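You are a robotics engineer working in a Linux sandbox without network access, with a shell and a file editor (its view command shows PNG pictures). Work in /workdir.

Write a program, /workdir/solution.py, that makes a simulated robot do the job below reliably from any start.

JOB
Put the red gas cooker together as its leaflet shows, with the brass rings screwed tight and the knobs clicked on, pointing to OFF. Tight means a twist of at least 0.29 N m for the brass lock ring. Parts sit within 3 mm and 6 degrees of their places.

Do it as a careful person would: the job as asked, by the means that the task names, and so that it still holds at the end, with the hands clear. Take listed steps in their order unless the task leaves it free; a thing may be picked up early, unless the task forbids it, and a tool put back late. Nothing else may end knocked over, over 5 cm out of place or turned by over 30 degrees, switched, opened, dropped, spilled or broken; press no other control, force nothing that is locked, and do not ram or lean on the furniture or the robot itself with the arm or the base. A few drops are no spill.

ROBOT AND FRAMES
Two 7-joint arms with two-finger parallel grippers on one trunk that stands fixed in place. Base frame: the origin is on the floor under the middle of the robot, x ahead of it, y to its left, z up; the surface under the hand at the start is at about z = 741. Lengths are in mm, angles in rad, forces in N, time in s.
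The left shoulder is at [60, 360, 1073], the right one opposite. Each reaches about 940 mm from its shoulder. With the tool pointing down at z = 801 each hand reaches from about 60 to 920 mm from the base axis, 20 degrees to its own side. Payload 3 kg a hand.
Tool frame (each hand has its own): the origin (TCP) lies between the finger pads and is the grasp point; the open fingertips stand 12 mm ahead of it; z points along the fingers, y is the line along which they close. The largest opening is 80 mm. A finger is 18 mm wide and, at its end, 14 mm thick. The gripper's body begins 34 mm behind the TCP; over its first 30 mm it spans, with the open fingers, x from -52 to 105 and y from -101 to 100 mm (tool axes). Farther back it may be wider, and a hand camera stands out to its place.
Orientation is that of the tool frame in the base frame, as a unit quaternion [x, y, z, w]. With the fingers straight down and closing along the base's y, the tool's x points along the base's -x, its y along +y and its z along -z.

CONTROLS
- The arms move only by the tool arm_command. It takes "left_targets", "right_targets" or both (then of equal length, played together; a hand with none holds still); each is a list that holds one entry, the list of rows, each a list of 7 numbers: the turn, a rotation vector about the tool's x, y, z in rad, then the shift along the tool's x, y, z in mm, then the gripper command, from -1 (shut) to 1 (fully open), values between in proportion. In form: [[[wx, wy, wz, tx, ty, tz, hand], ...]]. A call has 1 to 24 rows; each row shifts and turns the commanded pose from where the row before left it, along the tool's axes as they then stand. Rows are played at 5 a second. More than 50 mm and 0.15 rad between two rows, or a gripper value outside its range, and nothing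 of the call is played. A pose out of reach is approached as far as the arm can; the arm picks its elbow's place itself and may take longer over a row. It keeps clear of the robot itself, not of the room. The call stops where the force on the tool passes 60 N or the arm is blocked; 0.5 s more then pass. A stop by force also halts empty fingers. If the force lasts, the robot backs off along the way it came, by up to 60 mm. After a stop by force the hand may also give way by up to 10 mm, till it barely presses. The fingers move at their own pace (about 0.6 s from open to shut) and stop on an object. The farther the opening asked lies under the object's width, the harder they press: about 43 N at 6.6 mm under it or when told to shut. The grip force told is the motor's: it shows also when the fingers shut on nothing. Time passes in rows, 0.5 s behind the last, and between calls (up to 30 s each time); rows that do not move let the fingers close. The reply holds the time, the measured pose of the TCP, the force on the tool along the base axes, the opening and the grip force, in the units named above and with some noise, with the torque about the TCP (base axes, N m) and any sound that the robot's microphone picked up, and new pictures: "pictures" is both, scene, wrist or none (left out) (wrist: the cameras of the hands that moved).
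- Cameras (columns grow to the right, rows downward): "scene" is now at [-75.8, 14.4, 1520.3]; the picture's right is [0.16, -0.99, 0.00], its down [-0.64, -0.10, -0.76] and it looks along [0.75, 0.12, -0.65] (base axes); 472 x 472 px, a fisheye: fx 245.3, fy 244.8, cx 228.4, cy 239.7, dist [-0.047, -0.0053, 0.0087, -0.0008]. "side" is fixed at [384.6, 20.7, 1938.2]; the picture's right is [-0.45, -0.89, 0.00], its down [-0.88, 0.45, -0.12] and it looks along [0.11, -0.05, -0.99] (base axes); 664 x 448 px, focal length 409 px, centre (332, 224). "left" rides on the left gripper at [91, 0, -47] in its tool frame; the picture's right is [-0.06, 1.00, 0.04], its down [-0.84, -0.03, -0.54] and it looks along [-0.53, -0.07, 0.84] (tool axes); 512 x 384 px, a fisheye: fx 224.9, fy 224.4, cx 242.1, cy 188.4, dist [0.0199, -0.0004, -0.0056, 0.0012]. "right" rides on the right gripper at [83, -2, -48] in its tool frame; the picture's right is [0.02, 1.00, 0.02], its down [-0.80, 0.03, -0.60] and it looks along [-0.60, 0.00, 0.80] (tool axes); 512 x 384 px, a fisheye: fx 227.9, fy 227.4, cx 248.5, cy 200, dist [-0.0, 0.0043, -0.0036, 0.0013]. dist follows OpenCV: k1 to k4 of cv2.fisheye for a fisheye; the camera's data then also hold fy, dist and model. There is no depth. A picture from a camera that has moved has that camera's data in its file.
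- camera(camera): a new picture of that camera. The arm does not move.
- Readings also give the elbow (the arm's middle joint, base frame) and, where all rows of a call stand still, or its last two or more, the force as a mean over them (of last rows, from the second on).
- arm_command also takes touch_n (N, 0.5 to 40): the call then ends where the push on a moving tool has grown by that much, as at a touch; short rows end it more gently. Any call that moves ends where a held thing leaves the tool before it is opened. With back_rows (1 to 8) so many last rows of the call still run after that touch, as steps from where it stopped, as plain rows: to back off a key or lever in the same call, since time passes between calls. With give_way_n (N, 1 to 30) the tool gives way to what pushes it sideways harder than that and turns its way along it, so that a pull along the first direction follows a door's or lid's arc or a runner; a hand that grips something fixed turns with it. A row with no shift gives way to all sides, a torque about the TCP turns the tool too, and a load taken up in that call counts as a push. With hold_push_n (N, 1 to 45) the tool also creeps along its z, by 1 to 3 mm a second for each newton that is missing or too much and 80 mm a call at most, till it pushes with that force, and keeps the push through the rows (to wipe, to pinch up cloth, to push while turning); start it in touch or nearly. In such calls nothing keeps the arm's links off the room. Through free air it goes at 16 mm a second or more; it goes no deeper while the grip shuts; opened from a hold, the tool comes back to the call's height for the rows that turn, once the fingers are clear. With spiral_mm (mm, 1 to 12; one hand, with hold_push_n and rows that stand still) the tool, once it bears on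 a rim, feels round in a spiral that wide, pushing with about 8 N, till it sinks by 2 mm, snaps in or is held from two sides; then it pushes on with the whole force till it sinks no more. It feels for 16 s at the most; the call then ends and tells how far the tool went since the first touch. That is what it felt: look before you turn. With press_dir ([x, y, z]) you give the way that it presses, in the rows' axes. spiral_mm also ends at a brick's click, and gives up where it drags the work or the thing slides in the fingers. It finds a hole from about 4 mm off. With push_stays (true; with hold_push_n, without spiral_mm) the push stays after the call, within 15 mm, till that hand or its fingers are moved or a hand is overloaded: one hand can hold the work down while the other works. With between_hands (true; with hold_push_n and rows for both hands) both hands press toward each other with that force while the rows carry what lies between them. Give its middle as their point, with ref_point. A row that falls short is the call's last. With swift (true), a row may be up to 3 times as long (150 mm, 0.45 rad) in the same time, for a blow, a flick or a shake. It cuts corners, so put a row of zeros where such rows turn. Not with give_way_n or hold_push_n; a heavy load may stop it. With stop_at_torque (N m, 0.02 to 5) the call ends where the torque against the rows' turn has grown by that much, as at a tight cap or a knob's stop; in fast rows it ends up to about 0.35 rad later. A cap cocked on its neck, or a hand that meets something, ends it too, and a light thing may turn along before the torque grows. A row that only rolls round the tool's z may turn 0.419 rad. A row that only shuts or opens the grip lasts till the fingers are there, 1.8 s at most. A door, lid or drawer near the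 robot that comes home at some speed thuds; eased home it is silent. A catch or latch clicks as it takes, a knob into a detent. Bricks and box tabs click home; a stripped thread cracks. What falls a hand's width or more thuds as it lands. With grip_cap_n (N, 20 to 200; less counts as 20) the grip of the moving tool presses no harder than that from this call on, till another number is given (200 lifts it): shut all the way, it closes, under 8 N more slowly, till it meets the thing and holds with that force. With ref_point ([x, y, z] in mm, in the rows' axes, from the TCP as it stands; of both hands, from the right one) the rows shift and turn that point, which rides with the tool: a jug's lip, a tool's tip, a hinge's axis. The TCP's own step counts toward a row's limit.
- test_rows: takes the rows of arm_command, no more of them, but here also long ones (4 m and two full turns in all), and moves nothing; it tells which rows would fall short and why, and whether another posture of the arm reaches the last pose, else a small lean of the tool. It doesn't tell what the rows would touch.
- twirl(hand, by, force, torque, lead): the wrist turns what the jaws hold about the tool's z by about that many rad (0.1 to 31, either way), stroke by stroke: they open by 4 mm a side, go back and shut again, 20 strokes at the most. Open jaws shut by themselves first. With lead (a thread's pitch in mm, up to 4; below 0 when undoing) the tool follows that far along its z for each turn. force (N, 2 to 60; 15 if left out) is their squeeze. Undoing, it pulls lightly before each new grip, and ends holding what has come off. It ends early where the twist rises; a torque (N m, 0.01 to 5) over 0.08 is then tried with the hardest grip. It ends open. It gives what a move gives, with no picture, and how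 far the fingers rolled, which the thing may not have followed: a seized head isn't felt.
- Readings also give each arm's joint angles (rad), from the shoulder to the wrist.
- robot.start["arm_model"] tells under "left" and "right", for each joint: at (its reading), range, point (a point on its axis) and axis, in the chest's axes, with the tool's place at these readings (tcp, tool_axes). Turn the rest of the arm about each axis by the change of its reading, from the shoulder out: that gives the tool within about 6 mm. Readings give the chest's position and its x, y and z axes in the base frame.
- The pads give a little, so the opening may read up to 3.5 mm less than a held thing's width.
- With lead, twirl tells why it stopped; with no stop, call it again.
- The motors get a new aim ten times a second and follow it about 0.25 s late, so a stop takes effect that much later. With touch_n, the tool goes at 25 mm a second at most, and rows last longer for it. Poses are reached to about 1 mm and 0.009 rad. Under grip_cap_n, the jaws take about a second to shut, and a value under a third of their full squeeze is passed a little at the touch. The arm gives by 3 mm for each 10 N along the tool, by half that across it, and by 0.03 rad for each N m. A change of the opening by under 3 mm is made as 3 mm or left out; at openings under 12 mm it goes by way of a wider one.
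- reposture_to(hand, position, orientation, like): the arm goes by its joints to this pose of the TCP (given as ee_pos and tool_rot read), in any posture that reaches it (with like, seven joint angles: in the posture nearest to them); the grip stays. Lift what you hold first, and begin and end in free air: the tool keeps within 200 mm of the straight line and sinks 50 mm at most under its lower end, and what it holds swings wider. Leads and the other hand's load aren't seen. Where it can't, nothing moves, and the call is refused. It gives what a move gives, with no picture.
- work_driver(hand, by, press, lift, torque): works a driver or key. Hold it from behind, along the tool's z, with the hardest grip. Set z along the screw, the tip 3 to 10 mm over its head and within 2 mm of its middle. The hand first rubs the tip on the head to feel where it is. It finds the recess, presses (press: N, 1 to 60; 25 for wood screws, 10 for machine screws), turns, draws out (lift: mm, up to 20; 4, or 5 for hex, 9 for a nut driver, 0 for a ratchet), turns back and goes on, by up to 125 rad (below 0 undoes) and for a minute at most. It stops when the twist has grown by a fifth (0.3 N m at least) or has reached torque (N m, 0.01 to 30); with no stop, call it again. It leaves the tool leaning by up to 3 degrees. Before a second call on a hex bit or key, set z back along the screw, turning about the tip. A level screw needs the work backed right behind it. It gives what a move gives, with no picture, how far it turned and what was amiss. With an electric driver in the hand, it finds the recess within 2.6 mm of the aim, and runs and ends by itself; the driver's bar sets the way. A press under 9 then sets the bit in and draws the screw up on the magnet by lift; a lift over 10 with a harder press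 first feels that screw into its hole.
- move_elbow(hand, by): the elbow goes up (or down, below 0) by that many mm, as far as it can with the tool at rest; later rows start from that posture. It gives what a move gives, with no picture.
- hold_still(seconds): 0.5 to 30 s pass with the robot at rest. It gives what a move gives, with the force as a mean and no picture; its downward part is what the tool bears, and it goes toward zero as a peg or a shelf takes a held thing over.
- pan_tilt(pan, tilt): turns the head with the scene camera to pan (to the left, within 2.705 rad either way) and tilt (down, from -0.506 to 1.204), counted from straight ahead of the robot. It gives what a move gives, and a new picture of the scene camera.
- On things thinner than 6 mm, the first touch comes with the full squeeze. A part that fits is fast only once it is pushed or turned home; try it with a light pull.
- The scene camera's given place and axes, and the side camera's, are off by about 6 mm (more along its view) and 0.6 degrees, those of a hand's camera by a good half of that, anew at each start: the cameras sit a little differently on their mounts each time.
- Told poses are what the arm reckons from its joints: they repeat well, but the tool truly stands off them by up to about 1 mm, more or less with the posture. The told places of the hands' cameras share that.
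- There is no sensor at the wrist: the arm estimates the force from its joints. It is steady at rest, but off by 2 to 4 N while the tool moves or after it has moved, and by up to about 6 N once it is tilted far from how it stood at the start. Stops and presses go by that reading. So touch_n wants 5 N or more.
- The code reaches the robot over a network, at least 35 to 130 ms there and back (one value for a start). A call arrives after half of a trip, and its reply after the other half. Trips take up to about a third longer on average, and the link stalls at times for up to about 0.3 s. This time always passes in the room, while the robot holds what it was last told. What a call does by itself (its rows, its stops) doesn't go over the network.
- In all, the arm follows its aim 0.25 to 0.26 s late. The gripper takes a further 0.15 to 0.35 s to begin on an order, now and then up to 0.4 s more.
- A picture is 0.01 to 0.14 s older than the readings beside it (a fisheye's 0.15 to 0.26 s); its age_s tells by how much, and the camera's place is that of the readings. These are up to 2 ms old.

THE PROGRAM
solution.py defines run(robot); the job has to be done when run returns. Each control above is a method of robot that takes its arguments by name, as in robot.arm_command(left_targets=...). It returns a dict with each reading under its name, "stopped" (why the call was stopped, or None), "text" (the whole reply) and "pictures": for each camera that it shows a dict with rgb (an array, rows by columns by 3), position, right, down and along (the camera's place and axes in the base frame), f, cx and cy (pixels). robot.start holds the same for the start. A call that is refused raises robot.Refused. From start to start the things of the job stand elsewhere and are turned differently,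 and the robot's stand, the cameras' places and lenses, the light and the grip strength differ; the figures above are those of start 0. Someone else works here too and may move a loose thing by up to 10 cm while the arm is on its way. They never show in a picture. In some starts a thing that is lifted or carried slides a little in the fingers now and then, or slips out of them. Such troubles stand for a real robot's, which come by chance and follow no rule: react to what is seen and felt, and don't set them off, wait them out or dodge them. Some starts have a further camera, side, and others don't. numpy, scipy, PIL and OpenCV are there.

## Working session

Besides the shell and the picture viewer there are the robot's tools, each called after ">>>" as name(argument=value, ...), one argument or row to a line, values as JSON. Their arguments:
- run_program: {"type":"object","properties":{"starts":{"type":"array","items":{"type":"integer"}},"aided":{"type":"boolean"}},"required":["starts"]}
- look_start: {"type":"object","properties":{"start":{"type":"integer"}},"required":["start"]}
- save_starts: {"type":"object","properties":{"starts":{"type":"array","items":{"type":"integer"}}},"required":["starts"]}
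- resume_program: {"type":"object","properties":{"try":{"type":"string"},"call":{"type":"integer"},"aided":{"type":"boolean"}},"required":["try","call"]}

Start 0 reads:
clock: 0.0
left_ee_pos: [661.8, 222.8, 1047.1]
left_tool_rot: [0.0, 1.0, 0.0, -0.001]
left_ft_force: [0.0, 0.0, 0.0]
left_torque: [0.0, 0.0, 0.0]
left_grip_width: 80.1
left_gripper_force: 0.1
left_joint angles: [0.15, 0.229, 0.08, 1.833, -0.021, 1.082, 0.239]
left_elbow: [209.2, 331.1, 1362.1]
right_ee_pos: [464.6, -269.6, 1105.9]
right_tool_rot: [0.0, 1.0, 0.0, 0.0]
right_ft_force: [0.0, 0.0, 0.0]
right_torque: [0.0, 0.0, 0.0]
right_grip_width: 80.1
right_gripper_force: 0.1
right_joint angles: [0.103, -0.435, 0.106, 2.423, 0.049, 1.152, 0.178]
right_elbow: [1.1, -357.1, 1394.1]
chest position: [0.3, 0.0, 1073.0]
chest axes: [[1.0, 0.0, 0.0], [0.0, 1.0, 0.0], [0.0, 0.0, 1.0]]
head pan, tilt: [0.162, 0.702]
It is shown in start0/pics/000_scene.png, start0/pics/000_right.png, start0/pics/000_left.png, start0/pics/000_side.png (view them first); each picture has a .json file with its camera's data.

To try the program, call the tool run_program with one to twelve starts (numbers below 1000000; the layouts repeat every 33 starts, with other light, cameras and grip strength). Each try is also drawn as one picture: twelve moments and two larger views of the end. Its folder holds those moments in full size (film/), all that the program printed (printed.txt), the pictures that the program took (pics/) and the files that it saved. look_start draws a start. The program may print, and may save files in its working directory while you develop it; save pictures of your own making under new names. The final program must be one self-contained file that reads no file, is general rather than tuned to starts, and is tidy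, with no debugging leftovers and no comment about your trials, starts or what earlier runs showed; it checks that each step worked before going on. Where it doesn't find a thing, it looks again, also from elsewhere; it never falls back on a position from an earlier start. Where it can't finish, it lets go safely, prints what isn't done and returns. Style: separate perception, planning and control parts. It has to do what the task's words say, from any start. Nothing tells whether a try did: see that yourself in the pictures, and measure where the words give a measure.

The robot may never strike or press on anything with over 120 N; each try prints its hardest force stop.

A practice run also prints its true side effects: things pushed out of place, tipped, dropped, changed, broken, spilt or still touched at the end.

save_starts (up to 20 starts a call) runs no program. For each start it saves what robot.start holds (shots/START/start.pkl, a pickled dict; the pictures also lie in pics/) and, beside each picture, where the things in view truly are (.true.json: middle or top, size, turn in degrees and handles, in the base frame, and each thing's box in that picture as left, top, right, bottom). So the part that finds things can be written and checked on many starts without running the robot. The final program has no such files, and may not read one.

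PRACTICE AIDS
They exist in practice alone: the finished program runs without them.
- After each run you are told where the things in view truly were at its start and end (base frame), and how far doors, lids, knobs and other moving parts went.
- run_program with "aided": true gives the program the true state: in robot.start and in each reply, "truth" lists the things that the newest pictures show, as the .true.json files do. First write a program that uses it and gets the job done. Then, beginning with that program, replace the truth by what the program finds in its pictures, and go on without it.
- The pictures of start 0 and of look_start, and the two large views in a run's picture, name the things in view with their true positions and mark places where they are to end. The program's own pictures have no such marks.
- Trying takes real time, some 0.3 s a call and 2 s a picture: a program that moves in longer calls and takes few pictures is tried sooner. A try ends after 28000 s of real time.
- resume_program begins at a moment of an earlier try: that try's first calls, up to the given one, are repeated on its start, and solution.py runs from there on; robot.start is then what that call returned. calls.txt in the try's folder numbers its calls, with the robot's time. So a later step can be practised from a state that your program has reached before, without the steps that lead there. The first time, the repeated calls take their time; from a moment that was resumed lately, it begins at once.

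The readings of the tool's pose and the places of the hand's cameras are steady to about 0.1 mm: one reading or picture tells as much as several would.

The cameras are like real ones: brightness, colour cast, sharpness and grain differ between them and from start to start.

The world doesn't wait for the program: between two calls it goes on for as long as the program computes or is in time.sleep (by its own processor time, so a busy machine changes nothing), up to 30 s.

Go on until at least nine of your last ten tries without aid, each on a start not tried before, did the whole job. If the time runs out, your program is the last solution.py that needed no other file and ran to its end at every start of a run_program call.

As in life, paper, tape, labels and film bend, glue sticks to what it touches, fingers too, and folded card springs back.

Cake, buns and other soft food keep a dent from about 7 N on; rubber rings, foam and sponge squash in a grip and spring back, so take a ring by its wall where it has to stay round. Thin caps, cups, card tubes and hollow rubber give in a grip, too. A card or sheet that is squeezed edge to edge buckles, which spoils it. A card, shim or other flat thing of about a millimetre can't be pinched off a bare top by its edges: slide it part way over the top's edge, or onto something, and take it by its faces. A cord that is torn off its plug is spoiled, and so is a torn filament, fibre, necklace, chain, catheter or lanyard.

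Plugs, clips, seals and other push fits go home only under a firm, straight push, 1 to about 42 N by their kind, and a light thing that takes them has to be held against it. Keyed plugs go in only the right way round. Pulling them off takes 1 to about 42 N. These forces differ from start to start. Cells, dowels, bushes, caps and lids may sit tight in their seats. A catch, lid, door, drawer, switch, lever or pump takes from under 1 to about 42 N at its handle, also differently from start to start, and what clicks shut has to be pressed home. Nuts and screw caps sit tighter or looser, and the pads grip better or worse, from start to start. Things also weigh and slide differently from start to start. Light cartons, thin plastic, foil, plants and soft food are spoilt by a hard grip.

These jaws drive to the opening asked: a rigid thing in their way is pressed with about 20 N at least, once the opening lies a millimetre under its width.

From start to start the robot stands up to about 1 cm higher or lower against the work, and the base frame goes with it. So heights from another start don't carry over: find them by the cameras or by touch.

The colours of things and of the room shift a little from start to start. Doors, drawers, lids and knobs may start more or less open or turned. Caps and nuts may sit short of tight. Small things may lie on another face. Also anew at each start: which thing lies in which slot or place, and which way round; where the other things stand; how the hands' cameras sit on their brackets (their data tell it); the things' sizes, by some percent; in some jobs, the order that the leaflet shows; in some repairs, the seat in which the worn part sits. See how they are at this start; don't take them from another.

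```bash
cd /workdir; ls -laR . | head -60; cat start0/pics/*.json; nproc; free -g; python3 --version
```

```text
.:
total 16
drwxr-xr-x  4 agent agent 4096 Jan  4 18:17 .
drwxr-xr-x 22 root  root  4096 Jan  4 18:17 ..
drwxr-xr-x  2 agent agent 4096 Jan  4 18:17 pics
drwxr-xr-x  3 agent agent 4096 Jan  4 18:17 start0

./pics:
total 8
drwxr-xr-x 2 agent agent 4096 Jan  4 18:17 .
drwxr-xr-x 4 agent agent 4096 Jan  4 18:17 ..

./start0:
total 12
drwxr-xr-x 3 agent agent 4096 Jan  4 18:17 .
drwxr-xr-x 4 agent agent 4096 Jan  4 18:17 ..
drwxr-xr-x 2 agent agent 4096 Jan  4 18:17 pics

./start0/pics:
total 1344
drwxr-xr-x 2 agent agent   4096 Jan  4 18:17 .
drwxr-xr-x 3 agent agent   4096 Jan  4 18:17 ..
-rw-r--r-- 1 agent agent    275 Jan  1  1970 000_left.json
-rw-r--r-- 1 agent agent 276321 Jan  1  1970 000_left.png
-rw-r--r-- 1 agent agent    270 Jan  1  1970 000_right.json
-rw-r--r-- 1 agent agent 329895 Jan  1  1970 000_right.png
-rw-r--r-- 1 agent agent    271 Jan  1  1970 000_scene.json
-rw-r--r-- 1 agent agent 279183 Jan  1  1970 000_scene.png
-rw-r--r-- 1 agent agent    195 Jan  1  1970 000_side.json
-rw-r--r-- 1 agent agent 458176 Jan  1  1970 000_side.png
{"position": [571.7, 221.9, 1095.8], "right": [0.0612, 0.9973, -0.0427], "down": [0.8441, -0.0289, 0.5354], "along": [0.5326, -0.0688, -0.8436], "f": 224.9, "cx": 242.1, "cy": 188.4, "fy": 224.4, "dist": [0.0199, -0.0004, -0.0056, 0.0012], "model": "fisheye", "age_s": 0.221}{"position": [381.0, -271.3, 1154.0], "right": [-0.02, 0.9995, -0.0223], "down": [0.7966, 0.0294, 0.6038], "along": [0.6042, -0.0057, -0.7968], "f": 227.9, "cx": 248.5, "cy": 200.0, "fy": 227.4, "dist": [-0.0, 0.0043, -0.0036, 0.0013], "model": "fisheye", "age_s": 0.22}{"position": [-75.8, 14.4, 1520.3], "right": [0.1615, -0.9869, 0.0], "down":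 [-0.6365, -0.1042, -0.7642], "along": [0.7542, 0.1234, -0.645], "f": 245.3, "cx": 228.4, "cy": 239.7, "fy": 244.8, "dist": [-0.047, -0.0053, 0.0087, -0.0008], "model": "fisheye", "age_s": 0.228}{"position": [384.6, 20.7, 1938.2], "right": [-0.4544, -0.8908, 0.0], "down": [-0.8843, 0.4511, -0.1202], "along": [0.107, -0.0546, -0.9928], "f": 409.1, "cx": 332.0, "cy": 224.0, "age_s": 0.067}2
               total        used        free      shared  buff/cache   available
Mem:               3           0           3           0           0           3
Swap:              0           0           0
Python 3.13.15
```

View /workdir/start0/pics/000_scene.png

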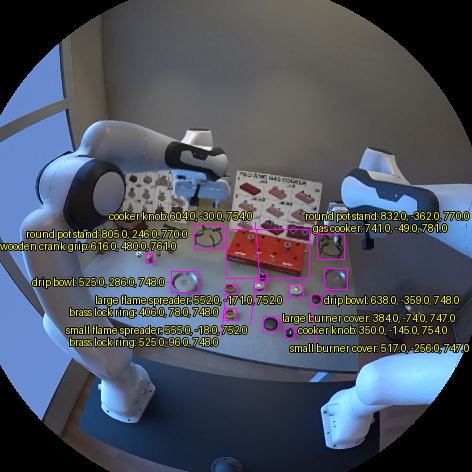

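View /workdir/start0/pics/000_right.png

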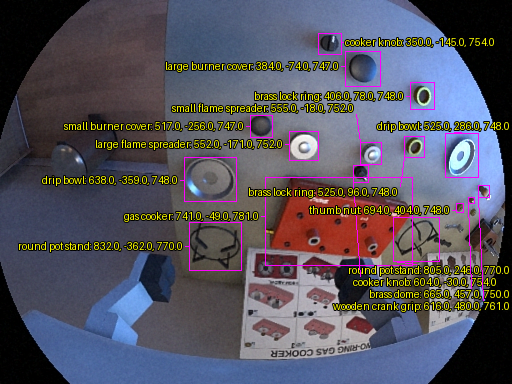

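View /workdir/start0/pics/000_left.png

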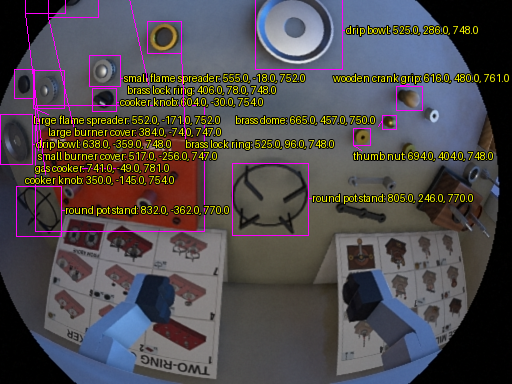

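View /workdir/start0/pics/000_side.png

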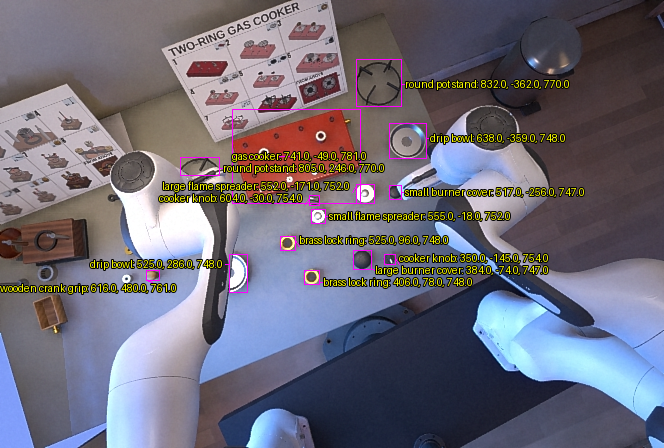

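>>> save_starts(
  starts=[0,1,2,3,4,5,6,7,8,9,10,11,12,13,14,15,16,17,18,19],
)

```text
shots/0: start.pkl, pics/000_scene.true.json, pics/000_right.true.json, pics/000_left.true.json, pics/000_side.true.json
shots/1: start.pkl, pics/000_scene.true.json, pics/000_right.true.json, pics/000_left.true.json, pics/000_side.true.json
shots/2: start.pkl, pics/000_scene.true.json, pics/000_right.true.json, pics/000_left.true.json, pics/000_side.true.json
shots/3: start.pkl, pics/000_scene.true.json, pics/000_right.true.json, pics/000_left.true.json, pics/000_side.true.json
shots/4: start.pkl, pics/000_scene.true.json, pics/000_right.true.json, pics/000_left.true.json, pics/000_side.true.json
shots/5: start.pkl, pics/000_scene.true.json, pics/000_right.true.json, pics/000_left.true.json, pics/000_side.true.json
shots/6: start.pkl, pics/000_scene.true.json, pics/000_right.true.json, pics/000_left.true.json, pics/000_side.true.json
shots/7: start.pkl, pics/000_scene.true.json, pics/000_right.true.json, pics/000_left.true.json, pics/000_side.true.json
shots/8: start.pkl, pics/000_scene.true.json, pics/000_right.true.json, pics/000_left.true.json, pics/000_side.true.json
shots/9: start.pkl, pics/000_scene.true.json, pics/000_right.true.json, pics/000_left.true.json, pics/000_side.true.json
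shots/10: start.pkl, pics/000_scene.true.json, pics/000_right.true.json, pics/000_left.true.json, pics/000_side.true.json
shots/11: start.pkl, pics/000_scene.true.json, pics/000_right.true.json, pics/000_left.true.json, pics/000_side.true.json
shots/12: start.pkl, pics/000_scene.true.json, pics/000_right.true.json, pics/000_left.true.json, pics/000_side.true.json
shots/13: start.pkl, pics/000_scene.true.json, pics/000_right.true.json, pics/000_left.true.json, pics/000_side.true.json
shots/14: start.pkl, pics/000_scene.true.json, pics/000_right.true.json, pics/000_left.true.json, pics/000_side.true.json
shots/15: start.pkl, pics/000_scene.true.json, pics/000_right.true.json, pics/000_left.true.json, pics/000_side.true.json
shots/16: start.pkl, pics/000_scene.true.json, pics/000_right.true.json, pics/000_left.true.json, pics/000_side.true.json
shots/17: start.pkl, pics/000_scene.true.json, pics/000_right.true.json, pics/000_left.true.json, pics/000_side.true.json
shots/18: start.pkl, pics/000_scene.true.json, pics/000_right.true.json, pics/000_left.true.json, pics/000_side.true.json
shots/19: start.pkl, pics/000_scene.true.json, pics/000_right.true.json, pics/000_left.true.json, pics/000_side.true.json
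```

```bash
cd /workdir; ls -R shots | head -40; cat shots/0/pics/*side*.true.json; pip list 2>/dev/null
```

```text
shots:
0
1
10
11
12
13
14
15
16
17
18
19
2
3
4
5
6
7
8
9

shots/0:
pics
start.pkl

shots/0/pics:
000_left.json
000_left.png
000_left.true.json
000_right.json
000_right.png
000_right.true.json
000_scene.json
000_scene.png
000_scene.true.json
000_side.json
000_side.png
000_side.true.json

{"time_s": 0.0, "things": [{"name": "gas cooker", "centre": [741.0, -49.0, 781.0], "size": [354.0, 186.0, 80.0], "yaw": -100.0, "tilt": 0, "foot_top_z": [741.0, 821.0], "box": [232, 109, 360, 203]}, {"name": "drip bowl", "centre": [525.0, 286.0, 748.0], "size": [110.0, 110.0, 13.0], "yaw": -138.0, "tilt": 0, "foot_top_z": [741.0, 754.0], "box": [229, 254, 247, 292]}, {"name": "large flame spreader", "centre": [552.0, -171.0, 752.0], "size": [54.0, 54.0, 21.0], "yaw": 102.0, "tilt": 0, "foot_top_z": [741.0, 762.0], "box": [356, 184, 374, 203]}, {"name": "large burner cover", "centre": [384.0, -74.0, 747.0], "size": [54.0, 54.0, 11.0], "yaw": 27.0, "tilt": 0, "foot_top_z": [741.0, 752.0], "box": [353, 250, 371, 269]}, {"name": "round pot stand", "centre": [805.0, 246.0, 770.0], "size": [139.0, 139.0, 59.0], "yaw": -98.0, "tilt": 0, "foot_top_z": [741.0, 800.0], "box": [180, 157, 219, 175]}, {"name": "drip bowl", "centre": [638.0, -359.0, 748.0], "size": [110.0, 110.0, 13.0], "yaw": 87.0, "tilt": 0, "foot_top_z": [741.0, 754.0], "box": [389, 123, 426, 158]}, {"name": "small flame spreader", "centre": [555.0, -18.0, 752.0], "size": [40.0, 40.0, 21.0], "yaw": 165.0, "tilt": 0, "foot_top_z": [741.0, 762.0], "box": [311, 209, 325, 223]}, {"name": "small burner cover", "centre": [517.0, -256.0, 747.0], "size": [40.0, 40.0, 11.0], "yaw": 27.0, "tilt": 0, "foot_top_z": [741.0, 752.0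], "box": [389, 185, 401, 199]}, {"name": "round pot stand", "centre": [832.0, -362.0, 770.0], "size": [139.0, 139.0, 59.0], "yaw": -103.0, "tilt": 0, "foot_top_z": [741.0, 800.0], "box": [356, 59, 401, 106]}, {"name": "brass lock ring", "centre": [406.0, 78.0, 748.0], "size": [42.0, 42.0, 13.0], "yaw": -29.0, "tilt": 0, "foot_top_z": [741.0, 754.0], "box": [304, 270, 319, 284]}, {"name": "cooker knob", "centre": [604.0, -30.0, 754.0], "size": [30.0, 30.0, 25.0], "yaw": -37.0, "tilt": 0, "foot_top_z": [741.0, 766.0], "box": [309, 195, 319, 205]}, {"name": "brass lock ring", "centre": [525.0, 96.0, 748.0], "size": [42.0, 42.0, 13.0], "yaw": 166.0, "tilt": 0, "foot_top_z": [741.0, 754.0], "box": [280, 236, 295, 250]}, {"name": "cooker knob", "centre": [350.0, -145.0, 754.0], "size": [30.0, 30.0, 25.0], "yaw": 87.0, "tilt": 0, "foot_top_z": [741.0, 766.0], "box": [384, 254, 395, 264]}, {"name": "thumb nut", "centre": [694.0, 404.0, 748.0], "size": [27.0, 27.0, 15.0], "yaw": 106.0, "tilt": 0, "foot_top_z": [741.0, 756.0]}, {"name": "brass dome", "centre": [665.0, 457.0, 750.0], "size": [20.0, 20.0, 17.0], "yaw": 119.0, "tilt": 0, "foot_top_z": [741.0, 758.0]}, {"name": "wooden crank grip", "centre": [616.0, 480.0, 761.0], "size": [29.0, 29.0, 40.0], "yaw": 77.0, "tilt": 0, "foot_top_z": [741.0, 780.0], "box": [146, 270, 159, 280]}]}
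```

>>> save_starts(
  starts=[20,21,22,23,24,25,26,27,28,29,30,31,32],
)

```text
shots/20: start.pkl, pics/000_scene.true.json, pics/000_right.true.json, pics/000_left.true.json, pics/000_side.true.json
shots/21: start.pkl, pics/000_scene.true.json, pics/000_right.true.json, pics/000_left.true.json, pics/000_side.true.json
shots/22: start.pkl, pics/000_scene.true.json, pics/000_right.true.json, pics/000_left.true.json, pics/000_side.true.json
shots/23: start.pkl, pics/000_scene.true.json, pics/000_right.true.json, pics/000_left.true.json, pics/000_side.true.json
shots/24: start.pkl, pics/000_scene.true.json, pics/000_right.true.json, pics/000_left.true.json, pics/000_side.true.json
shots/25: start.pkl, pics/000_scene.true.json, pics/000_right.true.json, pics/000_left.true.json, pics/000_side.true.json
shots/26: start.pkl, pics/000_scene.true.json, pics/000_right.true.json, pics/000_left.true.json, pics/000_side.true.json
shots/27: start.pkl, pics/000_scene.true.json, pics/000_right.true.json, pics/000_left.true.json, pics/000_side.true.json
shots/28: start.pkl, pics/000_scene.true.json, pics/000_right.true.json, pics/000_left.true.json, pics/000_side.true.json
shots/29: start.pkl, pics/000_scene.true.json, pics/000_right.true.json, pics/000_left.true.json, pics/000_side.true.json
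shots/30: start.pkl, pics/000_scene.true.json, pics/000_right.true.json, pics/000_left.true.json, pics/000_side.true.json
shots/31: start.pkl, pics/000_scene.true.json, pics/000_right.true.json, pics/000_left.true.json, pics/000_side.true.json
shots/32: start.pkl, pics/000_scene.true.json, pics/000_right.true.json, pics/000_left.true.json, pics/000_side.true.json
```

```bash
cd /workdir; python3 -c "
import pickle,numpy as np,cv2,scipy,PIL
print(np.__version__,cv2.__version__,scipy.__version__,PIL.__version__)
s=pickle.load(open('shots/0/start.pkl','rb'))
for k,v in s.items():
    if k=='pictures':
        for c,d in v.items(): print(c,{a:(b if a!='rgb' else b.shape) for a,b in d.items()})
    else: print(k,repr(v))
"; python3 -c "import torch" ; python3 -c "import sklearn"; python3 -c "import matplotlib"; python3 -c "import numba"; which gcc g++ cc; df -h /workdir
```

```text
2.3.5 4.12.0 1.16.1 12.3.0
stopped None
text 'clock: 0.0\nleft_ee_pos: [661.8, 222.8, 1047.1]\nleft_tool_rot: [0.0, 1.0, 0.0, -0.001]\nleft_ft_force: [0.0, 0.0, 0.0]\nleft_torque: [0.0, 0.0, 0.0]\nleft_grip_width: 80.1\nleft_gripper_force: 0.1\nleft_joint angles: [0.15, 0.229, 0.08, 1.833, -0.021, 1.082, 0.239]\nleft_elbow: [209.2, 331.1, 1362.1]\nright_ee_pos: [464.6, -269.6, 1105.9]\nright_tool_rot: [0.0, 1.0, 0.0, 0.0]\nright_ft_force: [0.0, 0.0, 0.0]\nright_torque: [0.0, 0.0, 0.0]\nright_grip_width: 80.1\nright_gripper_force: 0.1\nright_joint angles: [0.103, -0.435, 0.106, 2.423, 0.049, 1.152, 0.178]\nright_elbow: [1.1, -357.1, 1394.1]\nchest position: [0.3, 0.0, 1073.0]\nchest axes: [[1.0, 0.0, 0.0], [0.0, 1.0, 0.0], [0.0, 0.0, 1.0]]\nhead pan, tilt: [0.162, 0.702]'
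clock 0.0
left_ee_pos [661.8, 222.8, 1047.1]
left_tool_rot [0.0, 1.0, 0.0, -0.001]
left_ft_force [0.0, 0.0, 0.0]
left_torque [0.0, 0.0, 0.0]
left_grip_width 80.1
left_gripper_force 0.1
left_joint angles [0.15, 0.229, 0.08, 1.833, -0.021, 1.082, 0.239]
left_elbow [209.2, 331.1, 1362.1]
right_ee_pos [464.6, -269.6, 1105.9]
right_tool_rot [0.0, 1.0, 0.0, 0.0]
right_ft_force [0.0, 0.0, 0.0]
right_torque [0.0, 0.0, 0.0]
right_grip_width 80.1
right_gripper_force 0.1
right_joint angles [0.103, -0.435, 0.106, 2.423, 0.049, 1.152, 0.178]
right_elbow [1.1, -357.1, 1394.1]
chest position [0.3, 0.0, 1073.0]
chest axes [[1.0, 0.0, 0.0], [0.0, 1.0, 0.0], [0.0, 0.0, 1.0]]
head pan, tilt [0.162, 0.702]
scene {'position': array([ -75.8,   14.4, 1520.3]), 'right': array([ 0.1615, -0.9869,  0.    ]), 'down': array([-0.6365, -0.1042, -0.7642]), 'along': array([ 0.7542,  0.1234, -0.645 ]), 'f': 245.3, 'cx': 228.4, 'cy': 239.7, 'fy': 244.8, 'dist': array([-0.047 , -0.0053,  0.0087, -0.0008]), 'model': 'fisheye', 'age_s': 0.228, 'rgb': (472, 472, 3)}
right {'position': array([ 381. , -271.3, 1154. ]), 'right': array([-0.02  ,  0.9995, -0.0223]), 'down': array([0.7966, 0.0294, 0.6038]), 'along': array([ 0.6042, -0.0057, -0.7968]), 'f': 227.9, 'cx': 248.5, 'cy': 200.0, 'fy': 227.4, 'dist': array([-0.    ,  0.0043, -0.0036,  0.0013]), 'model': 'fisheye', 'age_s': 0.22, 'rgb': (384, 512, 3)}
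left {'position': array([ 571.7,  221.9, 1095.8]), 'right': array([ 0.0612,  0.9973, -0.0427]), 'down': array([ 0.8441, -0.0289,  0.5354]), 'along': array([ 0.5326, -0.0688, -0.8436]), 'f': 224.9, 'cx': 242.1, 'cy': 188.4, 'fy': 224.4, 'dist': array([ 0.0199, -0.0004, -0.0056,  0.0012]), 'model': 'fisheye', 'age_s': 0.221, 'rgb': (384, 512, 3)}
side {'position': array([ 384.6,   20.7, 1938.2]), 'right': array([-0.4544, -0.8908,  0.    ]), 'down': array([-0.8843,  0.4511, -0.1202]), 'along': array([ 0.107 , -0.0546, -0.9928]), 'f': 409.1, 'cx': 332.0, 'cy': 224.0, 'age_s': 0.067, 'rgb': (448, 664, 3)}
arm_model {'left': {'at': [0.14975, 0.22916, 0.08046, 1.83225, -0.02042, 1.0821, 0.23859], 'range': [[-2.86234, 2.86234], [-1.72788, 1.72788], [-2.86234, 2.86234], [0.10472, 3.03687], [-2.86234, 2.86234], [-0.57596, 3.12414], [-3.64774, 2.07694]], 'point': [[60.0, 360.0, 0.0], [60.0, 360.0, 0.0], [131.0, 349.3, 307.7], [209.2, 330.8, 289.1], [576.6, 243.5, 181.2], [576.6, 243.5, 181.2], [662.0, 222.7, 74.1]], 'axis': [[0.0, 0.0, -1.0], [0.1492, 0.9888, 0.0], [-0.2246, 0.0339, -0.9739], [0.2261, 0.9739, -0.0183], [-0.8575, 0.2079, 0.4705], [0.2355, 0.9719, -0.0002], [0.0012, -0.0001, 1.0]], 'slides': [False, False, False, False, False, False, False], 'tcp': [661.9, 222.7, -25.9], 'tool_axes': [[-1.0, -0.0008, 0.0012], [-0.0008, 1.0, 0.0001], [-0.0012, 0.0001, -1.0]]}, 'right': {'at': [0.10228, -0.43424, 0.10559, 2.42322, 0.048, 1.15192, 0.17802], 'range': [[-2.86234, 2.86234], [-1.72788, 1.72788], [-2.86234, 2.86234], [0.10472, 3.03687], [-2.86234, 2.86234], [-0.57596, 3.12414], [-3.64774, 2.07694]], 'point': [[60.0, -360.0, 0.0], [60.0, -360.0, 0.0], [-72.2, -373.6, 286.7], [0.9, -357.3, 321.2], [378.3, -285.2, 239.9], [378.3, -285.2, 239.9], [464.9, -269.7, 132.8]], 'axis':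 [[0.0, 0.0, 1.0], [-0.1021, 0.9948, 0.0], [-0.4185, -0.0429, 0.9072], [-0.1966, 0.9795, -0.0443], [0.8987, 0.162, -0.4076], [-0.1776, 0.9841, -0.0005], [-0.0008, -0.0006, -1.0]], 'slides': [False, False, False, False, False, False, False], 'tcp': [464.8, -269.7, 32.8], 'tool_axes': [[-1.0, -0.0005, 0.0008], [-0.0005, 1.0, -0.0006], [-0.0008, -0.0006, -1.0]]}}
Filesystem      Size  Used Avail Use% Mounted on
/dev/vda        252G  1.5G   80G   2% /Traceback (most recent call last):
  File "<string>", line 1, in <module>
    import torch
ModuleNotFoundError: No module named 'torch'
Traceback (most recent call last):
  File "<string>", line 1, in <module>
    import sklearn
ModuleNotFoundError: No module named 'sklearn'
Traceback (most recent call last):
  File "<string>", line 1, in <module>
    import matplotlib
ModuleNotFoundError: No module named 'matplotlib'
Traceback (most recent call last):
  File "<string>", line 1, in <module>
    import numba
ModuleNotFoundError: No module named 'numba'
which: no gcc in (/usr/local/sbin:/usr/local/bin:/usr/sbin:/usr/bin:/sbin:/bin)
which: no g++ in (/usr/local/sbin:/usr/local/bin:/usr/sbin:/usr/bin:/sbin:/bin)
which: no cc in (/usr/local/sbin:/usr/local/bin:/usr/sbin:/usr/bin:/sbin:/bin)
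```

```bash
cd /workdir; cat > /workdir/summ.py <<'E'
import pickle,json,glob,numpy as np
def truth(s):
    T={}
    for f in glob.glob(f'shots/{s}/pics/*.true.json'):
        for t in json.load(open(f))['things']:
            T[(t['name'],tuple(t.get('centre',t.get('top',[]))))]=t
    return list(T.values())
if __name__=='__main__':
  for s in range(33):
    st=pickle.load(open(f'shots/{s}/start.pkl','rb'))
    print('==',s,list(st['pictures']),st['left_ee_pos'],st['right_ee_pos'],st['head pan, tilt'],st['chest position'])
    for t in sorted(truth(s),key=lambda t:t['name']):
        if s<3 or t['name']=='gas cooker': print('   ',{k:v for k,v in t.items() if k!='box'})
E
python3 summ.py
```

```text
== 0 ['scene', 'right', 'left', 'side'] [661.8, 222.8, 1047.1] [464.6, -269.6, 1105.9] [0.162, 0.702] [0.3, 0.0, 1073.0]
    {'name': 'brass dome', 'centre': [665.0, 457.0, 750.0], 'size': [20.0, 20.0, 17.0], 'yaw': 119.0, 'tilt': 0, 'foot_top_z': [741.0, 758.0]}
    {'name': 'brass lock ring', 'centre': [406.0, 78.0, 748.0], 'size': [42.0, 42.0, 13.0], 'yaw': -29.0, 'tilt': 0, 'foot_top_z': [741.0, 754.0]}
    {'name': 'brass lock ring', 'centre': [525.0, 96.0, 748.0], 'size': [42.0, 42.0, 13.0], 'yaw': 166.0, 'tilt': 0, 'foot_top_z': [741.0, 754.0]}
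    {'name': 'cooker knob', 'centre': [604.0, -30.0, 754.0], 'size': [30.0, 30.0, 25.0], 'yaw': -37.0, 'tilt': 0, 'foot_top_z': [741.0, 766.0]}
    {'name': 'cooker knob', 'centre': [350.0, -145.0, 754.0], 'size': [30.0, 30.0, 25.0], 'yaw': 87.0, 'tilt': 0, 'foot_top_z': [741.0, 766.0]}
    {'name': 'drip bowl', 'centre': [525.0, 286.0, 748.0], 'size': [110.0, 110.0, 13.0], 'yaw': -138.0, 'tilt': 0, 'foot_top_z': [741.0, 754.0]}
    {'name': 'drip bowl', 'centre': [638.0, -359.0, 748.0], 'size': [110.0, 110.0, 13.0], 'yaw': 87.0, 'tilt': 0, 'foot_top_z': [741.0, 754.0]}
    {'name': 'gas cooker', 'centre': [741.0, -49.0, 781.0], 'size': [354.0, 186.0, 80.0], 'yaw': -100.0, 'tilt': 0, 'foot_top_z': [741.0, 821.0]}
    {'name': 'large burner cover', 'centre': [384.0, -74.0, 747.0], 'size': [54.0, 54.0, 11.0], 'yaw': 27.0, 'tilt': 0, 'foot_top_z': [741.0, 752.0]}
    {'name': 'large flame spreader', 'centre': [552.0, -171.0, 752.0], 'size': [54.0, 54.0, 21.0], 'yaw': 102.0, 'tilt': 0, 'foot_top_z': [741.0, 762.0]}
    {'name': 'round pot stand', 'centre': [805.0, 246.0, 770.0], 'size': [139.0, 139.0, 59.0], 'yaw': -98.0, 'tilt': 0, 'foot_top_z': [741.0, 800.0]}
    {'name': 'round pot stand', 'centre': [832.0, -362.0, 770.0], 'size': [139.0, 139.0, 59.0], 'yaw': -103.0, 'tilt': 0, 'foot_top_z': [741.0, 800.0]}
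    {'name': 'small burner cover', 'centre': [517.0, -256.0, 747.0], 'size': [40.0, 40.0, 11.0], 'yaw': 27.0, 'tilt': 0, 'foot_top_z': [741.0, 752.0]}
    {'name': 'small flame spreader', 'centre': [555.0, -18.0, 752.0], 'size': [40.0, 40.0, 21.0], 'yaw': 165.0, 'tilt': 0, 'foot_top_z': [741.0, 762.0]}
    {'name': 'thumb nut', 'centre': [694.0, 404.0, 748.0], 'size': [27.0, 27.0, 15.0], 'yaw': 106.0, 'tilt': 0, 'foot_top_z': [741.0, 756.0]}
    {'name': 'wooden crank grip', 'centre': [616.0, 480.0, 761.0], 'size': [29.0, 29.0, 40.0], 'yaw': 77.0, 'tilt': 0, 'foot_top_z': [741.0, 780.0]}
== 1 ['scene', 'right', 'left', 'side'] [407.6, 48.7, 1054.1] [538.3, -444.3, 1054.8] [-0.194, 0.892] [-0.2, 0.1, 1073.0]
    {'name': 'brass dome', 'centre': [611.0, 290.0, 749.0], 'size': [21.0, 21.0, 19.0], 'yaw': 56.0, 'tilt': 0, 'foot_top_z': [740.0, 758.0]}
    {'name': 'brass lock ring', 'centre': [582.0, -396.0, 746.0], 'size': [43.0, 43.0, 13.0], 'yaw': 85.0, 'tilt': 0, 'foot_top_z': [740.0, 753.0]}
    {'name': 'brass lock ring', 'centre': [608.0, -16.0, 746.0], 'size': [43.0, 43.0, 13.0], 'yaw': -91.0, 'tilt': 0, 'foot_top_z': [740.0, 753.0]}
    {'name': 'cooker knob', 'centre': [357.0, -175.0, 752.0], 'size': [30.0, 30.0, 26.0], 'yaw': 157.0, 'tilt': 0, 'foot_top_z': [740.0, 765.0]}
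    {'name': 'cooker knob', 'centre': [422.0, -310.0, 752.0], 'size': [30.0, 30.0, 26.0], 'yaw': 174.0, 'tilt': 0, 'foot_top_z': [740.0, 765.0]}
    {'name': 'drip bowl', 'centre': [539.0, 165.0, 746.0], 'size': [112.0, 112.0, 13.0], 'yaw': -96.0, 'tilt': 0, 'foot_top_z': [740.0, 753.0]}
    {'name': 'drip bowl', 'centre': [629.0, -507.0, 746.0], 'size': [112.0, 112.0, 13.0], 'yaw': -6.0, 'tilt': 0, 'foot_top_z': [740.0, 753.0]}
    {'name': 'gas cooker', 'centre': [746.0, -155.0, 780.0], 'size': [360.0, 189.0, 81.0], 'yaw': -92.0, 'tilt': 0, 'foot_top_z': [740.0, 821.0]}
    {'name': 'large burner cover', 'centre': [414.0, -239.0, 745.0], 'size': [55.0, 55.0, 11.0], 'yaw': -169.0, 'tilt': 0, 'foot_top_z': [740.0, 751.0]}
    {'name': 'large flame spreader', 'centre': [506.0, -247.0, 750.0], 'size': [55.0, 55.0, 22.0], 'yaw': 121.0, 'tilt': 0, 'foot_top_z': [740.0, 761.0]}
    {'name': 'round pot stand', 'centre': [781.0, 113.0, 769.0], 'size': [141.0, 141.0, 60.0], 'yaw': -110.0, 'tilt': 0, 'foot_top_z': [740.0, 799.0]}
    {'name': 'round pot stand', 'centre': [902.0, -546.0, 769.0], 'size': [141.0, 141.0, 60.0], 'yaw': 168.0, 'tilt': 0, 'foot_top_z': [740.0, 799.0]}
    {'name': 'small burner cover', 'centre': [526.0, -14.0, 745.0], 'size': [41.0, 41.0, 11.0], 'yaw': 51.0, 'tilt': 0, 'foot_top_z': [740.0, 751.0]}
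    {'name': 'small flame spreader', 'centre': [650.0, 100.0, 750.0], 'size': [41.0, 41.0, 22.0], 'yaw': -116.0, 'tilt': 0, 'foot_top_z': [740.0, 761.0]}
== 2 ['scene', 'right', 'left', 'side'] [594.8, 314.9, 1087.0] [655.2, -214.1, 1021.1] [0.164, 0.93] [0.0, 0.0, 1073.2]
    {'name': 'brass dome', 'centre': [657.0, 427.0, 748.0], 'size': [20.0, 20.0, 18.0], 'yaw': 114.0, 'tilt': 0, 'foot_top_z': [739.0, 757.0]}
    {'name': 'brass lock ring', 'centre': [480.0, -184.0, 746.0], 'size': [45.0, 45.0, 14.0], 'yaw': 67.0, 'tilt': 0, 'foot_top_z': [740.0, 753.0]}
    {'name': 'brass lock ring', 'centre': [637.0, -50.0, 746.0], 'size': [45.0, 45.0, 14.0], 'yaw': -153.0, 'tilt': 0, 'foot_top_z': [740.0, 753.0]}
    {'name': 'cooker knob', 'centre': [616.0, -169.0, 753.0], 'size': [32.0, 32.0, 27.0], 'yaw': 95.0, 'tilt': 0, 'foot_top_z': [740.0, 766.0]}
    {'name': 'cooker knob', 'centre': [666.0, 205.0, 753.0], 'size': [32.0, 32.0, 27.0], 'yaw': 83.0, 'tilt': 0, 'foot_top_z': [740.0, 766.0]}
    {'name': 'drip bowl', 'centre': [539.0, 236.0, 746.0], 'size': [118.0, 118.0, 14.0], 'yaw': 119.0, 'tilt': 0, 'foot_top_z': [740.0, 753.0]}
    {'name': 'drip bowl', 'centre': [558.0, -332.0, 746.0], 'size': [118.0, 118.0, 14.0], 'yaw': 87.0, 'tilt': 0, 'foot_top_z': [740.0, 753.0]}
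    {'name': 'gas cooker', 'centre': [779.0, -14.0, 782.0], 'size': [380.0, 200.0, 86.0], 'yaw': -90.0, 'tilt': 0, 'foot_top_z': [740.0, 825.0]}
    {'name': 'large burner cover', 'centre': [613.0, 74.0, 745.0], 'size': [58.0, 58.0, 12.0], 'yaw': 73.0, 'tilt': 0, 'foot_top_z': [740.0, 751.0]}
    {'name': 'large flame spreader', 'centre': [538.0, -119.0, 751.0], 'size': [58.0, 58.0, 23.0], 'yaw': 77.0, 'tilt': 0, 'foot_top_z': [740.0, 762.0]}
    {'name': 'round pot stand', 'centre': [805.0, 328.0, 771.0], 'size': [149.0, 149.0, 63.0], 'yaw': -87.0, 'tilt': 0, 'foot_top_z': [740.0, 802.0]}
    {'name': 'round pot stand', 'centre': [873.0, -315.0, 771.0], 'size': [149.0, 149.0, 63.0], 'yaw': 64.0, 'tilt': 0, 'foot_top_z': [740.0, 802.0]}
    {'name': 'small burner cover', 'centre': [450.0, -17.0, 745.0], 'size': [43.0, 43.0, 12.0], 'yaw': -108.0, 'tilt': 0, 'foot_top_z': [740.0, 751.0]}
    {'name': 'small flame spreader', 'centre': [557.0, 126.0, 751.0], 'size': [43.0, 43.0, 23.0], 'yaw': -116.0, 'tilt': 0, 'foot_top_z': [740.0, 762.0]}
    {'name': 'thumb nut', 'centre': [745.0, 428.0, 747.0], 'size': [28.0, 28.0, 15.0], 'yaw': 100.0, 'tilt': 0, 'foot_top_z': [740.0, 755.0]}
    {'name': 'wooden crank grip', 'centre': [602.0, 486.0, 760.0], 'size': [30.0, 30.0, 41.0], 'yaw': 46.0, 'tilt': 0, 'foot_top_z': [739.0, 780.0]}
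== 3 ['scene', 'right', 'left', 'side'] [550.9, 320.6, 1015.8] [575.9, -136.3, 1098.3] [-0.232, 0.853] [-0.1, 0.1, 1073.0]
    {'name': 'gas cooker', 'centre': [765.0, 102.0, 776.0], 'size': [364.0, 191.0, 82.0], 'yaw': -82.0, 'tilt': 0, 'foot_top_z': [735.0, 817.0]}
== 4 ['scene', 'right', 'left', 'side'] [625.0, 237.7, 1053.6] [589.4, -320.3, 1041.8] [-0.326, 0.801] [-0.0, -0.1, 1072.9]
    {'name': 'gas cooker', 'centre': [764.0, -66.0, 787.0], 'size': [370.0, 195.0, 84.0], 'yaw': -101.0, 'tilt': 0, 'foot_top_z': [745.0, 829.0]}
== 5 ['scene', 'right', 'left', 'side'] [478.3, 82.0, 1025.4] [449.9, -417.9, 1093.0] [-0.157, 0.873] [-0.1, -0.1, 1073.0]
    {'name': 'gas cooker', 'centre': [752.0, -200.0, 791.0], 'size': [401.0, 211.0, 91.0], 'yaw': -96.0, 'tilt': 0, 'foot_top_z': [746.0, 837.0]}
== 6 ['scene', 'right', 'left', 'side'] [557.1, 267.5, 1006.0] [578.8, -208.8, 1039.9] [0.12, 0.902] [0.1, -0.1, 1073.0]
    {'name': 'gas cooker', 'centre': [743.0, 27.0, 777.0], 'size': [405.0, 213.0, 92.0], 'yaw': -82.0, 'tilt': 0, 'foot_top_z': [731.0, 823.0]}
== 7 ['scene', 'right', 'left', 'side'] [550.2, 39.4, 1112.2] [545.6, -405.6, 1072.2] [-0.236, 0.763] [0.0, 0.1, 1073.1]
    {'name': 'gas cooker', 'centre': [825.0, -209.0, 784.0], 'size': [377.0, 198.0, 85.0], 'yaw': -96.0, 'tilt': 0, 'foot_top_z': [741.0, 826.0]}
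== 8 ['scene', 'right', 'left', 'side'] [544.3, 150.4, 1076.4] [512.5, -325.8, 1071.8] [-0.075, 0.623] [-0.0, 0.1, 1073.1]
    {'name': 'gas cooker', 'centre': [770.0, -22.0, 793.0], 'size': [387.0, 204.0, 88.0], 'yaw': -89.0, 'tilt': 0, 'foot_top_z': [749.0, 837.0]}
== 9 ['scene', 'right', 'left', 'side'] [521.0, 388.5, 1020.5] [588.2, -120.7, 1096.1] [0.337, 0.705] [-0.0, -0.1, 1073.0]
    {'name': 'gas cooker', 'centre': [771.0, 153.0, 783.0], 'size': [365.0, 192.0, 83.0], 'yaw': -83.0, 'tilt': 0, 'foot_top_z': [741.0, 824.0]}
== 10 ['scene', 'right', 'left', 'side'] [585.9, 332.5, 1095.0] [657.8, -187.6, 1073.6] [0.201, 0.646] [0.0, 0.0, 1073.0]
    {'name': 'gas cooker', 'centre': [799.0, 39.0, 778.0], 'size': [368.0, 194.0, 83.0], 'yaw': -89.0, 'tilt': 0, 'foot_top_z': [736.0, 820.0]}
== 11 ['scene', 'right', 'left', 'side'] [522.9, 231.5, 1046.8] [574.5, -299.5, 1002.9] [0.321, 1.047] [0.1, -0.1, 1072.8]
    {'name': 'gas cooker', 'centre': [742.0, 62.0, 774.0], 'size': [361.0, 190.0, 82.0], 'yaw': -85.0, 'tilt': 0, 'foot_top_z': [733.0, 815.0]}
== 12 ['scene', 'right', 'left', 'side'] [571.4, 332.6, 1101.1] [484.0, -191.9, 1083.1] [0.052, 0.895] [-0.0, -0.0, 1073.1]
    {'name': 'gas cooker', 'centre': [782.0, -53.0, 792.0], 'size': [378.0, 199.0, 86.0], 'yaw': -96.0, 'tilt': 0, 'foot_top_z': [749.0, 834.0]}
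== 13 ['scene', 'right', 'left', 'side'] [513.8, 120.5, 1016.3] [497.4, -323.2, 1034.7] [-0.143, 0.714] [-0.2, -0.1, 1072.9]
    {'name': 'gas cooker', 'centre': [759.0, -54.0, 787.0], 'size': [365.0, 192.0, 83.0], 'yaw': -97.0, 'tilt': 0, 'foot_top_z': [745.0, 828.0]}
== 14 ['scene', 'right', 'left', 'side'] [561.3, 221.8, 1085.6] [617.0, -240.2, 1042.8] [-0.133, 0.942] [-0.0, 0.1, 1073.0]
    {'name': 'gas cooker', 'centre': [748.0, -16.0, 789.0], 'size': [396.0, 208.0, 90.0], 'yaw': -88.0, 'tilt': 0, 'foot_top_z': [745.0, 834.0]}
== 15 ['scene', 'right', 'left', 'side'] [529.8, 222.2, 1116.9] [505.5, -212.4, 1040.8] [-0.187, 0.913] [-0.0, 0.0, 1073.0]
    {'name': 'gas cooker', 'centre': [765.0, 67.0, 791.0], 'size': [408.0, 215.0, 92.0], 'yaw': -86.0, 'tilt': 0, 'foot_top_z': [745.0, 837.0]}
== 16 ['scene', 'right', 'left', 'side'] [491.3, 159.4, 1063.9] [594.2, -349.5, 1023.1] [0.03, 0.674] [-0.1, 0.1, 1073.1]
    {'name': 'gas cooker', 'centre': [752.0, -55.0, 789.0], 'size': [399.0, 210.0, 90.0], 'yaw': -90.0, 'tilt': 0, 'foot_top_z': [744.0, 834.0]}
== 17 ['scene', 'right', 'left', 'side'] [563.1, 193.1, 1044.9] [488.9, -361.3, 1032.7] [-0.454, 0.768] [0.0, 0.1, 1073.1]
    {'name': 'gas cooker', 'centre': [758.0, -154.0, 789.0], 'size': [389.0, 205.0, 88.0], 'yaw': -96.0, 'tilt': 0, 'foot_top_z': [745.0, 833.0]}
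== 18 ['scene', 'right', 'left', 'side'] [528.2, 175.3, 1010.6] [625.3, -295.9, 1091.7] [0.093, 0.627] [-0.1, -0.1, 1073.1]
    {'name': 'gas cooker', 'centre': [832.0, -79.0, 792.0], 'size': [401.0, 211.0, 91.0], 'yaw': -96.0, 'tilt': 0, 'foot_top_z': [747.0, 838.0]}
== 19 ['scene', 'right', 'left', 'side'] [488.9, 427.6, 1010.7] [407.1, -50.5, 1102.1] [-0.038, 0.888] [-0.0, 0.0, 1073.0]
    {'name': 'gas cooker', 'centre': [808.0, 120.0, 776.0], 'size': [363.0, 191.0, 82.0], 'yaw': -85.0, 'tilt': 0, 'foot_top_z': [734.0, 817.0]}
== 20 ['scene', 'right', 'left', 'side'] [526.6, 267.9, 1052.4] [625.3, -171.5, 1031.2] [0.145, 0.78] [0.0, -0.2, 1073.1]
    {'name': 'gas cooker', 'centre': [775.0, 21.0, 787.0], 'size': [367.0, 193.0, 83.0], 'yaw': -91.0, 'tilt': 0, 'foot_top_z': [746.0, 829.0]}
== 21 ['scene', 'right', 'left', 'side'] [567.4, 321.9, 1038.4] [600.0, -183.5, 1034.3] [0.148, 0.866] [-0.1, -0.0, 1073.1]
    {'name': 'gas cooker', 'centre': [792.0, -33.0, 789.0], 'size': [406.0, 214.0, 92.0], 'yaw': -91.0, 'tilt': 0, 'foot_top_z': [743.0, 835.0]}
== 22 ['scene', 'right', 'left', 'side'] [565.1, 327.1, 1012.6] [608.4, -185.2, 1110.0] [0.094, 0.571] [-0.0, 0.1, 1072.9]
    {'name': 'gas cooker', 'centre': [796.0, 71.0, 782.0], 'size': [362.0, 191.0, 82.0], 'yaw': -96.0, 'tilt': 0, 'foot_top_z': [741.0, 824.0]}
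== 23 ['scene', 'right', 'left', 'side'] [600.2, 195.9, 1018.2] [618.1, -235.5, 1013.7] [0.124, 0.534] [-0.0, 0.1, 1073.1]
    {'name': 'gas cooker', 'centre': [776.0, -57.0, 776.0], 'size': [402.0, 212.0, 91.0], 'yaw': -85.0, 'tilt': 0, 'foot_top_z': [731.0, 822.0]}
== 24 ['scene', 'right', 'left', 'side'] [569.3, 254.0, 1012.1] [449.4, -277.5, 1048.5] [-0.178, 0.747] [-0.1, -0.0, 1073.0]
    {'name': 'gas cooker', 'centre': [823.0, -127.0, 788.0], 'size': [370.0, 195.0, 84.0], 'yaw': -85.0, 'tilt': 0, 'foot_top_z': [746.0, 830.0]}
== 25 ['scene', 'right', 'left', 'side'] [551.9, 156.6, 1033.6] [505.3, -309.8, 1063.5] [-0.047, 0.866] [0.1, 0.2, 1072.9]
    {'name': 'gas cooker', 'centre': [811.0, -148.0, 790.0], 'size': [358.0, 188.0, 81.0], 'yaw': -96.0, 'tilt': 0, 'foot_top_z': [749.0, 830.0]}
== 26 ['scene', 'right', 'left', 'side'] [471.2, 308.2, 1091.2] [603.7, -127.5, 1067.3] [-0.093, 0.846] [-0.0, 0.1, 1073.1]
    {'name': 'gas cooker', 'centre': [725.0, 84.0, 791.0], 'size': [391.0, 206.0, 88.0], 'yaw': -91.0, 'tilt': 0, 'foot_top_z': [746.0, 835.0]}
== 27 ['scene', 'right', 'left', 'side'] [658.9, -0.8, 1021.5] [474.5, -468.1, 1074.5] [-0.005, 0.789] [-0.1, 0.1, 1073.1]
    {'name': 'gas cooker', 'centre': [724.0, -180.0, 774.0], 'size': [387.0, 204.0, 88.0], 'yaw': -96.0, 'tilt': 0, 'foot_top_z': [731.0, 818.0]}
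== 28 ['scene', 'right', 'left', 'side'] [597.6, 248.0, 1093.6] [507.2, -211.5, 1036.0] [0.241, 0.513] [-0.0, -0.1, 1073.1]
    {'name': 'gas cooker', 'centre': [766.0, -64.0, 789.0], 'size': [398.0, 209.0, 90.0], 'yaw': -99.0, 'tilt': 0, 'foot_top_z': [744.0, 834.0]}
== 29 ['scene', 'right', 'left', 'side'] [555.3, 122.4, 1059.9] [519.2, -306.9, 1091.1] [-0.119, 0.887] [-0.1, -0.0, 1073.0]
    {'name': 'gas cooker', 'centre': [818.0, -93.0, 776.0], 'size': [394.0, 208.0, 89.0], 'yaw': -88.0, 'tilt': 0, 'foot_top_z': [731.0, 821.0]}
== 30 ['scene', 'right', 'left', 'side'] [580.0, 179.2, 1105.6] [640.2, -245.6, 1002.0] [0.098, 0.609] [0.0, 0.1, 1072.8]
    {'name': 'gas cooker', 'centre': [762.0, 3.0, 777.0], 'size': [401.0, 211.0, 91.0], 'yaw': -89.0, 'tilt': 0, 'foot_top_z': [732.0, 823.0]}
== 31 ['scene', 'right', 'left', 'side'] [559.0, 208.4, 1080.8] [532.5, -149.5, 1100.3] [0.316, 0.869] [0.2, 0.0, 1072.9]
    {'name': 'gas cooker', 'centre': [761.0, 19.0, 787.0], 'size': [376.0, 198.0, 85.0], 'yaw': -89.0, 'tilt': 0, 'foot_top_z': [744.0, 829.0]}
== 32 ['scene', 'right', 'left', 'side'] [480.7, 64.3, 1017.7] [509.2, -289.7, 1068.0] [-0.115, 0.695] [-0.1, 0.0, 1073.0]
    {'name': 'gas cooker', 'centre': [772.0, -157.0, 778.0], 'size': [401.0, 211.0, 91.0], 'yaw': -96.0, 'tilt': 0, 'foot_top_z': [732.0, 823.0]}
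```

```bash
cd /workdir; mkdir -p v; python3 -c "
import cv2,numpy as np
im=cv2.imread('shots/0/pics/000_side.png')
cv2.imwrite('v/a.png',cv2.resize(im[0:300,140:460],None,fx=4,fy=4,interpolation=cv2.INTER_CUBIC))
ims=[cv2.resize(cv2.imread(f'shots/{s}/pics/000_side.png'),(664,448)) for s in range(1,7)]
cv2.imwrite('v/b.png',np.vstack([np.hstack(ims[:3]),np.hstack(ims[3:])]))
"
```

```text
(no output)
```

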